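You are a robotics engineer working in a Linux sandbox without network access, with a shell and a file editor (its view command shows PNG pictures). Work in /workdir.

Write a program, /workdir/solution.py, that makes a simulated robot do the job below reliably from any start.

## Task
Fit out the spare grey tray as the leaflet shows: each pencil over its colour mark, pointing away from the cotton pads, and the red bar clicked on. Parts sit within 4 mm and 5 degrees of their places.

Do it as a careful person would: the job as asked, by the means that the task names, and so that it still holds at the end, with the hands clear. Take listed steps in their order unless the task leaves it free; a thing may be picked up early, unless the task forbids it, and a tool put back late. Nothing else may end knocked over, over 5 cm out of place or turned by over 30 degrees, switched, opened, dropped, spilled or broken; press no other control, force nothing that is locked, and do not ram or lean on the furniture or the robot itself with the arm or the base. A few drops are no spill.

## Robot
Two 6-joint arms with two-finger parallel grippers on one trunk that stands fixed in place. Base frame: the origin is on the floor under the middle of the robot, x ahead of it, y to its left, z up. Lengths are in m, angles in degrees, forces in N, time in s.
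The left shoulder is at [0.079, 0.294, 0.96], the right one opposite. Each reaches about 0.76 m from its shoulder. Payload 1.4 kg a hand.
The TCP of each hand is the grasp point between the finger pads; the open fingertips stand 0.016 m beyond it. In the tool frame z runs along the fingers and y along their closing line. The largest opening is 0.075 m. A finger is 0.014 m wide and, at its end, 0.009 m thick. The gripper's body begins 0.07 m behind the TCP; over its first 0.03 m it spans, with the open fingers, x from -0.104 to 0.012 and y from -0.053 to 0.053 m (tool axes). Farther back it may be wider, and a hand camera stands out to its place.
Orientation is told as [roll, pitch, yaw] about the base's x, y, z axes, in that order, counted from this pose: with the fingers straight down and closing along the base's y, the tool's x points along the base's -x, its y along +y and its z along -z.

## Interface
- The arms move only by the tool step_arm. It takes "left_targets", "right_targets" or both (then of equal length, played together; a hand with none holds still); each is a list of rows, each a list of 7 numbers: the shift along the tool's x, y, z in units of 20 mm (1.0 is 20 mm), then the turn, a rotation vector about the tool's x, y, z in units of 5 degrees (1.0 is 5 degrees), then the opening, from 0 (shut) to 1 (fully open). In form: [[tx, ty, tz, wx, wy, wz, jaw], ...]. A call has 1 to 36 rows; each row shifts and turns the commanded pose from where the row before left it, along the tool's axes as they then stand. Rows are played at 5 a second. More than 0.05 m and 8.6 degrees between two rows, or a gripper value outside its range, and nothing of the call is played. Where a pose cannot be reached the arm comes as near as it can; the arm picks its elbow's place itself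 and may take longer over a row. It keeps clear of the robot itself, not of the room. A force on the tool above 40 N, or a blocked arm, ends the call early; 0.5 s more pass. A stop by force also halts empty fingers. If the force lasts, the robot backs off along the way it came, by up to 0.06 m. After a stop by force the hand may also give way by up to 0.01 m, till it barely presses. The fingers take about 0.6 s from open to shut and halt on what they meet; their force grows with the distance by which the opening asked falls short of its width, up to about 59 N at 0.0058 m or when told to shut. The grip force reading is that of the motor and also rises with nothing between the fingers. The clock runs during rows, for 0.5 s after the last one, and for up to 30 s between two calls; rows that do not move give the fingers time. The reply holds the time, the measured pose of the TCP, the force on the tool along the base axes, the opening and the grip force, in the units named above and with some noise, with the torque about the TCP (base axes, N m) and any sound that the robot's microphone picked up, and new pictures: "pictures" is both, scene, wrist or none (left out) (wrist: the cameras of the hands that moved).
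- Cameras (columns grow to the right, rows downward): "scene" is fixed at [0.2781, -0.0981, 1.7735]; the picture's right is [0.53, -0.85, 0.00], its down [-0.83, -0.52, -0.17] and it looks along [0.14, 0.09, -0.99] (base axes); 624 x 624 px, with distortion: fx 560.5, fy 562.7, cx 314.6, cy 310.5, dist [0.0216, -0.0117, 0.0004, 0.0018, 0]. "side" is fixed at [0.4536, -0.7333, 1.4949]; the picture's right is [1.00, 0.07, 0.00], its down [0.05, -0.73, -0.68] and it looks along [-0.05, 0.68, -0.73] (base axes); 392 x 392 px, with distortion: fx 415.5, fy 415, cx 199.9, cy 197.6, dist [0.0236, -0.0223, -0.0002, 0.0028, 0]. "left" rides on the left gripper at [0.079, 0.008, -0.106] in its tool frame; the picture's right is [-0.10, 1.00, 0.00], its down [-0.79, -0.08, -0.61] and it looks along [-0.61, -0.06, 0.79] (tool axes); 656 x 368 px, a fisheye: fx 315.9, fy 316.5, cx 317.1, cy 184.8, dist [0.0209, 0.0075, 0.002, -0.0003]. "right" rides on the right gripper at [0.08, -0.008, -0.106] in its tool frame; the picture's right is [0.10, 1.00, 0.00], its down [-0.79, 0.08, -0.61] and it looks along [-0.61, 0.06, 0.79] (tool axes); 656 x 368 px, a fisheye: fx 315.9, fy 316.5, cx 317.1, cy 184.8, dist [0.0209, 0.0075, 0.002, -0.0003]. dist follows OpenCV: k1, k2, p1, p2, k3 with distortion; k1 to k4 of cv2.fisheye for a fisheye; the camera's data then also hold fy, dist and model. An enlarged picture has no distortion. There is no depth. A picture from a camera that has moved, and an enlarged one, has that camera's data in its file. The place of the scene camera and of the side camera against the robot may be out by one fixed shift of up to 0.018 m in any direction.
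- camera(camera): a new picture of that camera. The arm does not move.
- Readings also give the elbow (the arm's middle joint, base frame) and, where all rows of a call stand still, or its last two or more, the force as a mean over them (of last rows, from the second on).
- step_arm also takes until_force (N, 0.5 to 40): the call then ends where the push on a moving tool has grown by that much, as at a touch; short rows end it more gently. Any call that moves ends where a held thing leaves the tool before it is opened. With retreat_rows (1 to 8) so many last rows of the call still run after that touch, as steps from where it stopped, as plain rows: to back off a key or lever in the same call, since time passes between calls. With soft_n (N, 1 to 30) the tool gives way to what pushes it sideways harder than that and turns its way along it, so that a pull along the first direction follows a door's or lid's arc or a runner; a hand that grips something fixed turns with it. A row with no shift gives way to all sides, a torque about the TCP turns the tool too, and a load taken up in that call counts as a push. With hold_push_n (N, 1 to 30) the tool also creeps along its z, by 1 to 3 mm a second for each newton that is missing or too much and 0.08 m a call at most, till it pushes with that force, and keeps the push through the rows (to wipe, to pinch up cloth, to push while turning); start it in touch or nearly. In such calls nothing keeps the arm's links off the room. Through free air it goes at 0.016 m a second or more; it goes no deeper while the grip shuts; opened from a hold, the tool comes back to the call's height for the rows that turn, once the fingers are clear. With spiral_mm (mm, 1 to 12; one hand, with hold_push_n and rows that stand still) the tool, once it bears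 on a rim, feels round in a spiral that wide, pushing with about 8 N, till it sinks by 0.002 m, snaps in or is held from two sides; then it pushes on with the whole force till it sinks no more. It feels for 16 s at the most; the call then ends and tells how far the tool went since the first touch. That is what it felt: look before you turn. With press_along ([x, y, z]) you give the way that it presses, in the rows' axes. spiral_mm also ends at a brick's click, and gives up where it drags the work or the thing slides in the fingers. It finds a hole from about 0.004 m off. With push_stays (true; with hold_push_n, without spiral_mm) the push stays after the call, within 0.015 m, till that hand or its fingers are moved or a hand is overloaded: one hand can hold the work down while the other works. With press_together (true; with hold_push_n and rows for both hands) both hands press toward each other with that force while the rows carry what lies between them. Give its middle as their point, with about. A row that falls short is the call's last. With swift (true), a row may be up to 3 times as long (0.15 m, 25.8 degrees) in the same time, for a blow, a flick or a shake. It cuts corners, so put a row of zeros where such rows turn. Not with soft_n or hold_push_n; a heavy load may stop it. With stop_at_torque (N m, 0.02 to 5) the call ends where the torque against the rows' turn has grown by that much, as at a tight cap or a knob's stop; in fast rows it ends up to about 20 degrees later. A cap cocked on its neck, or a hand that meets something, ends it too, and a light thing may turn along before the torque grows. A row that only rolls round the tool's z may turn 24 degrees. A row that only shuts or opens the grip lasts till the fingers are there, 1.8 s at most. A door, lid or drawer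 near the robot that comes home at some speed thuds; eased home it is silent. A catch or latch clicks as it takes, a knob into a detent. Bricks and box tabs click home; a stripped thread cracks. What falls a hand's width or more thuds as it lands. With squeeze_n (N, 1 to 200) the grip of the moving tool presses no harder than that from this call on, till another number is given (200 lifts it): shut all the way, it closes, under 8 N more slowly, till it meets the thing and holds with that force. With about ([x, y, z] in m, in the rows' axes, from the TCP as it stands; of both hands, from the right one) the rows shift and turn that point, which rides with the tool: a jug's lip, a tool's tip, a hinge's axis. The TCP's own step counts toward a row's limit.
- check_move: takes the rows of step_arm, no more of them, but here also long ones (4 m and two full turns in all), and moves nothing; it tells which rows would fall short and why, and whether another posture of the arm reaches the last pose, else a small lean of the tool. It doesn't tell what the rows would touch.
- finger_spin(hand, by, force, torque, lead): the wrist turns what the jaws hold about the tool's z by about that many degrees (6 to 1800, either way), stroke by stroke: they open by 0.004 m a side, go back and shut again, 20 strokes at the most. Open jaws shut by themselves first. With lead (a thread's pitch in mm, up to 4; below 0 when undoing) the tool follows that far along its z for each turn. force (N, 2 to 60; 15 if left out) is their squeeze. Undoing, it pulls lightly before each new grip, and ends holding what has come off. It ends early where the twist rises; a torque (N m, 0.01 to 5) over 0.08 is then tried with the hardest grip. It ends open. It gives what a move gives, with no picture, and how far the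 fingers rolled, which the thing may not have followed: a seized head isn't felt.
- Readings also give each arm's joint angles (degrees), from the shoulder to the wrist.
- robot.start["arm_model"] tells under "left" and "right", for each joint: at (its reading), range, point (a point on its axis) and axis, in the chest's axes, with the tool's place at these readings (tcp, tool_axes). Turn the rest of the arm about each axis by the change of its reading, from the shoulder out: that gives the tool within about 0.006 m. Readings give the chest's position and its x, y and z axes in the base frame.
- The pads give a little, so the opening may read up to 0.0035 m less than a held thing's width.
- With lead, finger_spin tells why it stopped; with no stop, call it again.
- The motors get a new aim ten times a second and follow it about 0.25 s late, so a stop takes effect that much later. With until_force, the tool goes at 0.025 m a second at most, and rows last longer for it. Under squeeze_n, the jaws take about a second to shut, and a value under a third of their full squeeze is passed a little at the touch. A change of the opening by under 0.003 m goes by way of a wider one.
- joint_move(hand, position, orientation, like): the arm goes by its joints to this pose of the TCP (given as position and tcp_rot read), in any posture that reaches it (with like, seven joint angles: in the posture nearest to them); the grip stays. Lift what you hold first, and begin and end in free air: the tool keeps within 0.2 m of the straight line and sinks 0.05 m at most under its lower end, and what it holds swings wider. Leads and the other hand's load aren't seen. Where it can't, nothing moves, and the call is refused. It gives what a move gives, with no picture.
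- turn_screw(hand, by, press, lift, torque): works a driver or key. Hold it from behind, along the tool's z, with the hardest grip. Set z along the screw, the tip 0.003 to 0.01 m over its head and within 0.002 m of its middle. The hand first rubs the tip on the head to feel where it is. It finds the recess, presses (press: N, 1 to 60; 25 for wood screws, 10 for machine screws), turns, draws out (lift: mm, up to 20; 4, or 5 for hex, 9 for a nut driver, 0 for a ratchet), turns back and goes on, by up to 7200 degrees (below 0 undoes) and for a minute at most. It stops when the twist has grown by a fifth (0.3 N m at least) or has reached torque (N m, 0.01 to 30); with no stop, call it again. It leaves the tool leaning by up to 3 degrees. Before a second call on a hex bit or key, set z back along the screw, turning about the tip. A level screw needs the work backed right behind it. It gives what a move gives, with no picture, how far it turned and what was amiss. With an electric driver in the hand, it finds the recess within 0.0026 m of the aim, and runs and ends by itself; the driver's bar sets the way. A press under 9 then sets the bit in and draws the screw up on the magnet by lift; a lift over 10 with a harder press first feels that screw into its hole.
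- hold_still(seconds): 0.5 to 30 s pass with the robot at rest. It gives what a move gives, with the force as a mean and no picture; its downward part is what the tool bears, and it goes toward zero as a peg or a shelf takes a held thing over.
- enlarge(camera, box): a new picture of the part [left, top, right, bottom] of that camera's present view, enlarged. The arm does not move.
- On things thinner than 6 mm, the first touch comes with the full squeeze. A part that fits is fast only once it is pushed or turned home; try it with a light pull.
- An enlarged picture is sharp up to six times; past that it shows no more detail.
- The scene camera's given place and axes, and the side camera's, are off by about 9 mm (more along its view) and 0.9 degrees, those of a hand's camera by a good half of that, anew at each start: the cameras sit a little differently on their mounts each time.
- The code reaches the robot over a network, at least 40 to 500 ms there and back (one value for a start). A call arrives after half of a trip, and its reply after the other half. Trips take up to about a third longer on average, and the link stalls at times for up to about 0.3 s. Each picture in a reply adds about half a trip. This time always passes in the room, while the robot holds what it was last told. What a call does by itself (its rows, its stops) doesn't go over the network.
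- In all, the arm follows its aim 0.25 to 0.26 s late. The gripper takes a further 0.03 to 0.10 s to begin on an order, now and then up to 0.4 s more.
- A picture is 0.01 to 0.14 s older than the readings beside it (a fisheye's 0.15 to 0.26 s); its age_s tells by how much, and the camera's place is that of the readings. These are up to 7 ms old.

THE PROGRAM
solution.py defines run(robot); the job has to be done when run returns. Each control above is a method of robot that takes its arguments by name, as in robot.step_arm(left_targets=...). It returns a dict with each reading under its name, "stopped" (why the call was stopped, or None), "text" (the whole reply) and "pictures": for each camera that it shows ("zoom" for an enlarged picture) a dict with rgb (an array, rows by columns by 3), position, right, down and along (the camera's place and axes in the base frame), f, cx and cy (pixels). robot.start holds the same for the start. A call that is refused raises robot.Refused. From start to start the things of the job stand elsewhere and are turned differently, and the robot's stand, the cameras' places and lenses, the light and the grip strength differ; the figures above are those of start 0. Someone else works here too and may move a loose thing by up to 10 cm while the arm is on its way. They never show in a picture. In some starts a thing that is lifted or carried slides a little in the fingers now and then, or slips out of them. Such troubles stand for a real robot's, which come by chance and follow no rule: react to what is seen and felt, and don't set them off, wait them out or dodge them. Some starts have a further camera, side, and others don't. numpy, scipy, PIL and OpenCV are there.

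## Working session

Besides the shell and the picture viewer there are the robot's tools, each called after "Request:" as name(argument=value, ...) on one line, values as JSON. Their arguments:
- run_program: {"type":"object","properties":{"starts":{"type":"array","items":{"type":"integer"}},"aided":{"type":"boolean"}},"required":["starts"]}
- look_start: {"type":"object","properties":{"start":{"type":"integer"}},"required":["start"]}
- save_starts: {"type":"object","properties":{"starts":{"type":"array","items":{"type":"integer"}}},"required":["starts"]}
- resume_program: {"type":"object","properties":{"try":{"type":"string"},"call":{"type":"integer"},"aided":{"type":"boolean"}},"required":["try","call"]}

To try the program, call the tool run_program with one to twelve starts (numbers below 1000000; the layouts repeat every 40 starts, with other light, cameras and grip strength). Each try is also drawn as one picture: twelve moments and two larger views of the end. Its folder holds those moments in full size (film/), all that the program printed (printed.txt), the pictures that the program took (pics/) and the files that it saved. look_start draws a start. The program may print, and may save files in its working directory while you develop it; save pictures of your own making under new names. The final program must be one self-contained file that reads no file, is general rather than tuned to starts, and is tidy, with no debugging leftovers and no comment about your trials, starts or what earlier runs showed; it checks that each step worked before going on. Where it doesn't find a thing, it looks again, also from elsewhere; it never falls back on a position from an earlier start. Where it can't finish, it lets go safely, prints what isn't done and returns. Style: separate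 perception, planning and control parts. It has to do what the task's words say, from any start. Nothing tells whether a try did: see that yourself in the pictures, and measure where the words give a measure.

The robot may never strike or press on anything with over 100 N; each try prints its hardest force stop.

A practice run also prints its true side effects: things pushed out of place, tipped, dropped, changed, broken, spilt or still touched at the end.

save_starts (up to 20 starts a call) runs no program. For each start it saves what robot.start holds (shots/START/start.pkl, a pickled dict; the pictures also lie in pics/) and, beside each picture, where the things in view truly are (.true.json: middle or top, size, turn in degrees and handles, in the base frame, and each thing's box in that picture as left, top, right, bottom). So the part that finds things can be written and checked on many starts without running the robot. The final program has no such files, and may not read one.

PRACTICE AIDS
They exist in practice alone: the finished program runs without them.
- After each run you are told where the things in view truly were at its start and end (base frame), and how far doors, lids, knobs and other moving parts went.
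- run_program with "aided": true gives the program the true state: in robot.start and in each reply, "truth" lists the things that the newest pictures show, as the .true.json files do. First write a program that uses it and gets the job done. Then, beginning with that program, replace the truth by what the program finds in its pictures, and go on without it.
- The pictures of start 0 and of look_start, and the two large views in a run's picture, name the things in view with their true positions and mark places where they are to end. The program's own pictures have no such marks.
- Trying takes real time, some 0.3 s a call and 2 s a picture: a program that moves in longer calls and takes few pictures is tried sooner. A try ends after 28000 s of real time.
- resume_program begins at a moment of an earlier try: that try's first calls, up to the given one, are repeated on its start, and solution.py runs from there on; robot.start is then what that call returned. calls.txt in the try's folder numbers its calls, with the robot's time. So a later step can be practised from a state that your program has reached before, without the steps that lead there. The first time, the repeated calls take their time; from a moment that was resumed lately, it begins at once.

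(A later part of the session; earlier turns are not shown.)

```bash
cd /workdir && cat dev/dbg.py; cat src/21_parts.py
```

```text
import pickle,time,traceback
np.set_printoptions(precision=1,suppress=True,linewidth=170)
T0=time.time(); REC=[]; SIGHTS=[]; STATE={'n':0,'t':0,'truth':None,'origin':None,'sight':None,'tag':''}
def pr(*a): print('[%d %.0f]'%(STATE['n'],STATE['t']),*a,file=open('out.txt','a'))
def f1(v): return '('+' '.join('%.1f'%x for x in v)+')'
class Spy:
    def __init__(s,r):
        s.r=r; s.start=r.start; s.Refused=r.Refused; REC.append(('start',{},s.strip(r.start)))
        for t in s.things(r.start):
            if t['name']=='tray divider': STATE['origin']=np.array(t['centre'])*1000-[175,120,13]
    @staticmethod
    def things(x):
        t=x.get('truth') or []
        return t.get('things',[]) if isinstance(t,dict) else t
    @staticmethod
    def strip(x):
        x=dict(x); x['pictures']={k:{a:b for a,b in v.items() if a!='rgb'} for k,v in x.get('pictures',{}).items()}; return x
    def __getattr__(s,n):
        def f(**k):
            x=getattr(s.r,n)(**k); STATE['n']+=1; STATE['t']=x.get('time_s',STATE['t']); REC.append((n,k,s.strip(x)))
            if x.get('pictures'): STATE['truth']=s.things(x)
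            if x.get('stopped'): pr('STOPPED',x['stopped'])
            extra=[q for q in x if not q.startswith(('left_','right_','chest')) and q not in('stopped','text','time_s','pictures','truth','taken') and 'times;' not in q and 'joints allow' not in q]
            if extra: pr('EXTRA',[(q,x[q]) for q in extra])
            if 'hold_push_n' in k: pr('TEXT',x['text'].replace('\n',' | ')[:900])
            return x
        return f
NAMES={'red':'carmine','orange':'tangerine','yellow':'lemon','green':'leaf','turquoise':'turquoise','blue':'cobalt','purple':'plum','pink':'blush','divider':'divider','rest':'rest','pads':'cotton','green eraser':'green block','pink eraser':'pink block','bar':'clip bar'}
def true_off(part,P):
    if STATE['origin'] is None: return ''
    c=[(np.array(t['centre'])*1000-STATE['origin']-P[:3,3],t) for t in STATE['truth'] or [] if NAMES[part.material] in t['name'] and 'centre' in t]
    if not c: return ''
    e,t=min(c,key=lambda q:np.linalg.norm(q[0]))
    return 'TRUE-est '+f1(e)+' tilt %d h%d'%(t['tilt'],round(1000*(t['foot_top_z'][1]-t['foot_top_z'][0])))
def overlay(view,fits,name):
    im=np.clip((view.rgb/255.)**.75*255,0,255).astype(np.uint8); im=cv2.resize(im,None,fx=1.5,fy=1.5,interpolation=cv2.INTER_CUBIC)
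    for f,P,c in fits:
        k=0
        for o in getattr(f,'outlines',[]):
            m=f.matched[k:k+len(o.points)];k+=len(o.points)
            for p,ok in zip(view.project(carry(P,o.points)),m):
                q=((p+.5)*1.5-.5)*16; cv2.circle(im,(int(q[0]),int(q[1])),16,c if ok else (255,0,255),-1,cv2.LINE_AA,4)
    cv2.putText(im,name,(5,18),0,.6,(255,255,255),1); cv2.imwrite('o%03d.jpg'%STATE['n'],im[...,::-1],[1,85])
def wrapm(cls,name,after=None,before=None):
    f=getattr(cls,name); static=isinstance(cls.__dict__[name],staticmethod)
    def g(*a,**k):
        b=before(*a,**k) if before else None
        r=f(*a,**k)
        if after: after(r,b,*a,**k)
        return r
    setattr(cls,name,staticmethod(g) if static else g)
def err(a,b): return np.r_[(a-b)[:3,3],np.degrees(vector_of(a@inverse(b)))]
def gdesc(g):
    h=g.hold; tip=carry(h,(0,0,16)); return '%s tip%s z%s w%.1f'%(g.hand[0],f1(tip),f1(h[:3,2]*10),g.width)
_sight=sight
def sight(view,part,guesses,*a,**k):
    s=_sight(view,part,guesses,*a,**k); STATE.setdefault('sights',[]).append((s,guesses[0][0])); return s
_Fit=Fit
class Fit(_Fit):
    def __init__(s,*a,**k): _Fit.__init__(s,*a,**k); STATE['fit']=s
_Sighting=Sighting
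class Sighting(_Sighting):
    def __init__(s,*a,**k): _Sighting.__init__(s,*a,**k); s.fit=STATE['fit']; s.count=s.fit.count
_Fix=CameraFix
class CameraFix(_Fix):
    def __init__(s,*a,**k): _Fix.__init__(s,*a,**k); s.fit=STATE['fit']; STATE.setdefault('fixes',[]).append(s)
def snap(L,v,tag,part,**more):
    w=L.world
    SIGHTS.append(dict(tag=tag,n=v.n,pose=v.pose,tool=v.tool,opening=v.opening,hand=v.side,part=w.parts.index(part),parts=[(p.pose,p.seated,p.fitted) for p in w.parts],**more)); STATE['sights']=[]
def b_look(L,arm,*a): STATE['fixes']=[]; return arm.pose
def a_look(v,b,L,arm,*a,**k):
    fix=v.fix=max(STATE['fixes'],key=lambda f:f.share); v.n=STATE['n']; v.tool=arm.pose; v.opening=arm.opening; v.side=arm.hand
    pr(' look',arm.hand[0],'%.2f'%fix.share,fix.count,('' if v.fixed else 'UNFIXED')+(' MULTI' if len(STATE['fixes'])>1 else ''),f1((arm.pose-b)[:3,3]),'open %.1f'%arm.opening)
    overlay(v,[(fix.fit,np.eye(4),(0,255,255))],'look')
def a_sight(tag,getpart):
    def f(r,b,L,v,*a,**k):
        part=getpart(*a); ok=r is not None and r is not False and getattr(r,'likely',True)
        if not STATE['sights']: return pr(' ',tag,part.name,'nothing FAILED')
        s,g=STATE['sights'][-1] if ok else STATE['sights'][0]
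        pr(' ',tag,part.name,'sh %.2f n %d g %.2f'%(s.share,s.count,s.mean_gain),'d',f1(step_of(inverse(g)@s.pose)),('' if s.likely else 'UNSURE') if ok else 'FAILED','WIDE' if len(STATE['sights'])>1 else '',true_off(part,s.pose))
        overlay(v,[(v.fix.fit,np.eye(4),(0,255,255)),(s.fit,s.fit.pose,(0,255,0))],tag+' '+part.name)
    return f
wrapm(Lookout,'look',a_look,b_look)
wrapm(Lookout,'track',a_sight('track',lambda p:p),lambda L,v,p:snap(L,v,'track',p))
wrapm(Lookout,'in_hand',a_sight('in_hand',lambda A:A.part),lambda L,v,A:snap(L,v,'in_hand',A.part,hold=A.grasp.hold))
wrapm(Lookout,'offered',a_sight('offered',lambda A,w:A.part),lambda L,v,A,w:snap(L,v,'offered',A.part,hold=A.grasp.hold,where=w,gopen=A.opening))
wrapm(Lookout,'in_place',a_sight('in_place',lambda p:p),lambda L,v,p:snap(L,v,'in_place',p))
wrapm(Lookout,'locate',lambda r,b,L,s,parts:[pr('  located',p.name,None if p.pose is None else f1(step_of(p.pose)),p.seated) for p in parts if not p.seated or len(parts)<5])
wrapm(Lookout,'survey',lambda r,b,L,c:pr('survey',c,r is not None and f1(step_of(L.board))))
wrapm(Planner,'plan',lambda r,b,*a:pr('  plan',*(('%.1f'%r.cost,gdesc(r.grasp),'open %.0f'%r.opening,'roll %.0f'%step_of(inverse(a[0].part.pose)@r.tool@inverse(r.grasp.hold))[3]) if r else [None])))
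wrapm(Arm,'creep',lambda r,b,A,*t:pr('   creep',f1(err(A.pose,t[-1])),'F',f1(A.reply[A.hand+'_wrist_force'])))
wrapm(Arm,'press',lambda r,b,A,f:pr('   press',f,f1(err(A.pose,b)),f1(step_of(A.part_pose)),repr(A.heard)),lambda A,f:A.pose)
wrapm(Arm,'set_jaw',lambda r,b,A,o,**k:o<75 and pr('   jaw %.1f -> %.1f'%(o,A.opening),A.reply[A.hand+'_grip_force']))
wrapm(Fitter,'fit',None,lambda J,p:pr('=====',p.name,'r%.0f'%(time.time()-T0)))
wrapm(Fitter,'lower',None,lambda A,t:pr('  lower',f1(step_of(inverse(A.part.goal)@t))))
wrapm(Fitter,'hand_over',None,lambda J,A,m:pr('  HANDOVER',f1(step_of(m.place)),gdesc(m.grasp)))
wrapm(Fitter,'slide_home',None,lambda J,p:pr('  SLIDE %.1f'%p.slide(p.pose)))
wrapm(Fitter,'free_hands',None,lambda J:pr('  free_hands'))
wrapm(Scout,'review',None,lambda J:pr('===== review'))
wrapm(Scout,'calibrate',lambda r,b,J,h:pr('mount',f1(step_of(inverse(J.crew.models[h].lens)@J.crew.models[h].mount)),'off',f1(J.crew.models[h].state[2])))
_print=print
_run=run
def run(robot):
    globals()['print']=lambda *a,**k:_print(*a,**k) if k else pr('PRINT',*a)
    try: _run(Spy(robot))
    except Exception: pr('CRASH',traceback.format_exc())
    pr('END r%.0f'%(time.time()-T0)); pickle.dump(REC,open('rec.pkl','wb')); pickle.dump(SIGHTS,open('sights.pkl','wb'))
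class Part:
    """A thing to fit: its shape, its place in the tray, and where it is believed to be.

    `rolls` are the turns about its long axis in which it can lie, `twins` the turns that leave it
    looking the same, and `bite` how far below its top the fingertips take it. It is `seated` while
    notches or slots hold it true. It has no `pose` while it is held or lost. `tried` lists its picks.
    """

    TOLERANCE = np.array([3.3, 4.0])

    def __init__(self, name, kind, material, solids, goal, rolls, twins, bite):
        self.name, self.kind, self.material, self.solids = name, kind, material, solids
        self.goal, self.rolls, self.twins, self.bite = goal, rolls, twins, bite
        self.points = wire(solids, 4.0)
        self.half = np.abs(self.points).max(0)
        self.pose, self.seated, self.fitted, self.tried = None, False, False, []

    def lies(self):
        """The ways in which it can lie along a given line."""
        ends = (0, 180) if self.kind == "pencil" else (0,)
        return [turn(Z_AXIS, end) @ turn(X_AXIS, roll) for end in ends for roll in self.rolls]

    def upright(self, t):
        """The same pose, named so that the part's z points as far up as it can."""
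        if self.kind == "pencil":
            return t @ turn(X_AXIS, math.degrees(math.atan2(-t[2, 1], t[2, 2])))
        return max((t @ twin for twin in self.twins), key=lambda p: round(p[2, 2], 3))

    def sits(self, t, leniency=1.0):
        """Tells whether a pose is near enough to the part's place."""
        return t is not None and any(np.all(gap(self.goal, self.upright(t) @ twin) < leniency * self.TOLERANCE)
                                     for twin in self.twins)

    def seen_at(self, t):
        """Takes note of the pose that the part shows in at its place, or that it does not (None)."""
        self.fitted = self.sits(t)
        self.seated = self.fitted and self.kind != "block"
        self.pose = self.pose if t is None else self.upright(t)
        if self.seated:
            self.pose = self.goal @ shift(self.slide(t) if self.kind == "pencil" else 0.0)

    def only_slid(self):
        """Tells whether a pencil lies in its notches, but nearer than need be to one end of the tray."""
        if self.kind != "pencil" or self.pose is None:
            return False
        slide = self.slide(self.pose)
        return 2.4 < abs(slide) < 10 and self.sits(self.pose @ shift(-slide))

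    def slide(self, t):
        """How far a pose lies from the part's place, along the part."""
        return carry(inverse(self.goal), t[:3, 3])[0]


def parts_in_order():
    """The parts in the order of the leaflet's steps."""
    reversible = [np.eye(4), turn(Z_AXIS, 180)]
    even = reversible + [turn(X_AXIS, 180), turn(Y_AXIS, 180)]
    any_roll = (0, 90, -90, 180)
    parts = [Part("divider", "wall", "divider", block((132.6, 3, 26), "divider"),
                  shift(0, DIVIDER_Y, FLOOR_Z + 13), (0, 90), even, 12.0)]
    parts += [Part(name + " pencil rest", "wall", "rest", rest_solids(), shift(0, y, FLOOR_Z + 8.8),
                   any_roll, reversible, 12.5) for name, y in zip(("first", "second"), REST_Y)]
    parts += [Part(colour + " pencil", "pencil", colour, pencil_solids(colour),
                   shift(mark_x(colour), PENCIL_Y, 19.7) @ turn(Z_AXIS, -90), (0,), [np.eye(4)], 7.3)
              for colour in reversed(COLOURS)]
    parts.append(Part("cotton pads", "block", "pads", pads_solids(),
                      shift(27.5, 97, FLOOR_Z + 12.5) @ turn(Z_AXIS, 90), (0, 90), even, 14.0))
    parts += [Part(name, "block", name, block((55.6, 23.6, 14.8), name), shift(-35, y, FLOOR_Z + 7.5),
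                   (0, 90), even, 7.5) for name, y in (("green eraser", 76.5), ("pink eraser", 120.5))]
    parts.append(Part("red bar", "bar", "bar", bar_solids(), shift(0, BAR_Y, 33.1), any_roll, reversible, 8.0))
    return parts


class World:
    """The board with all that is known to lie on it or beside it."""

    def __init__(self):
        self.board, self.tray, self.parts = board_solids(), tray_solids(), parts_in_order()

    def shapes(self, wanted):
        """The solids of the wanted ones among the parts that lie at a known place."""
        return [s for p in self.parts if p.pose is not None and wanted(p) for s in placed(p.solids, p.pose)]

    def solids(self, without=None):
        return self.board + self.tray + self.shapes(lambda part: part is not without)

    def obstacles(self, without=None):
        """What a hand has to keep clear of. The fingertips may just touch the ground."""
        return [s.at(shift(z=-2.5)) if s.material in GROUNDS else s for s in self.solids(without) + surroundings()]

    def resting(self, part, level):
        """The pose in which a part, let down from a level pose, comes to lie on what is under it."""
        along, across = level[:3, 0], np.cross(Z_AXIS, level[:3, 0])
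        width = np.abs(across @ level[:3, :3]) @ part.half
        u, v = (a.ravel() for a in np.meshgrid(np.linspace(-1, 1, 61) * (part.half[0] - 0.7),
                                               np.array([-1, 0, 1]) * max(width - 1.2, 0.3)))
        offsets = u[:, None] * along + v[:, None] * across
        over = turn(along, 180)
        belly = height_at(placed(part.solids, over @ pose(level[:3, :3])), carry(over, offsets))
        solids, points = self.solids(part), level[:3, 3] + offsets
        leeway = (-0.7, 0.7) if part.kind == "pencil" else (-2, -1, 0, 1, 2)
        ground = np.min([height_at(solids, points + side * across) for side in leeway], 0)
        needed = (np.maximum(ground, TABLE_Z) + belly).clip(-100)
        answer = linprog([1, 1, 1, 0.3 * width, 0.3 * width], -np.column_stack([np.ones_like(u), u, -u, v, -v]),
                         -needed, bounds=[(None, None)] + [(0, 0.5)] * 4).x
        pitch, roll = np.arctan([answer[1] - answer[2], answer[3] - answer[4]])
        rotation = rotation_of(along * roll * (width > 10) - across * pitch)
        return pose(rotation @ level[:3, :3], [*level[:2, 3], answer[0]])

    def lying(self, part, level):
        """Where a part lies near a level pose, and how unsure that is (in the part's frame)."""
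        guess = self.resting(part, level)
        covariance = lying_spread(guess, 4, 0.9, 1.3, 3)
        for x, y in ((5, 0), (-5, 0), (0, 4), (0, -4)):
            other = self.resting(part, shift(*(x * level[:3, 0] + y * np.cross(Z_AXIS, level[:3, 0]))) @ level)
            other[:2, 3] = guess[:2, 3]
            step = step_of(inverse(guess) @ other)
            covariance += np.outer(step, step) / 4
        return guess, covariance


def lying_spread(t, level, height, tilt, yaw):
    """The covariance, in its own frame, of a part that lies at pose `t`."""
    axes = np.kron(np.eye(2), t[:3, :3].T)
    return axes @ np.diag(np.array([level, level, height, tilt, tilt, yaw]) ** 2) @ axes.T


def height_at(solids, points):
    """The height of the topmost solid over each point; minus infinity where there is none."""
    eye = np.r_[points[:, :2].mean(0), 1e6]
    rays = unit(points * [1, 1, 0] - eye)
    return eye[2] + cast(solids, eye, rays)[1] * rays[:, 2]
```

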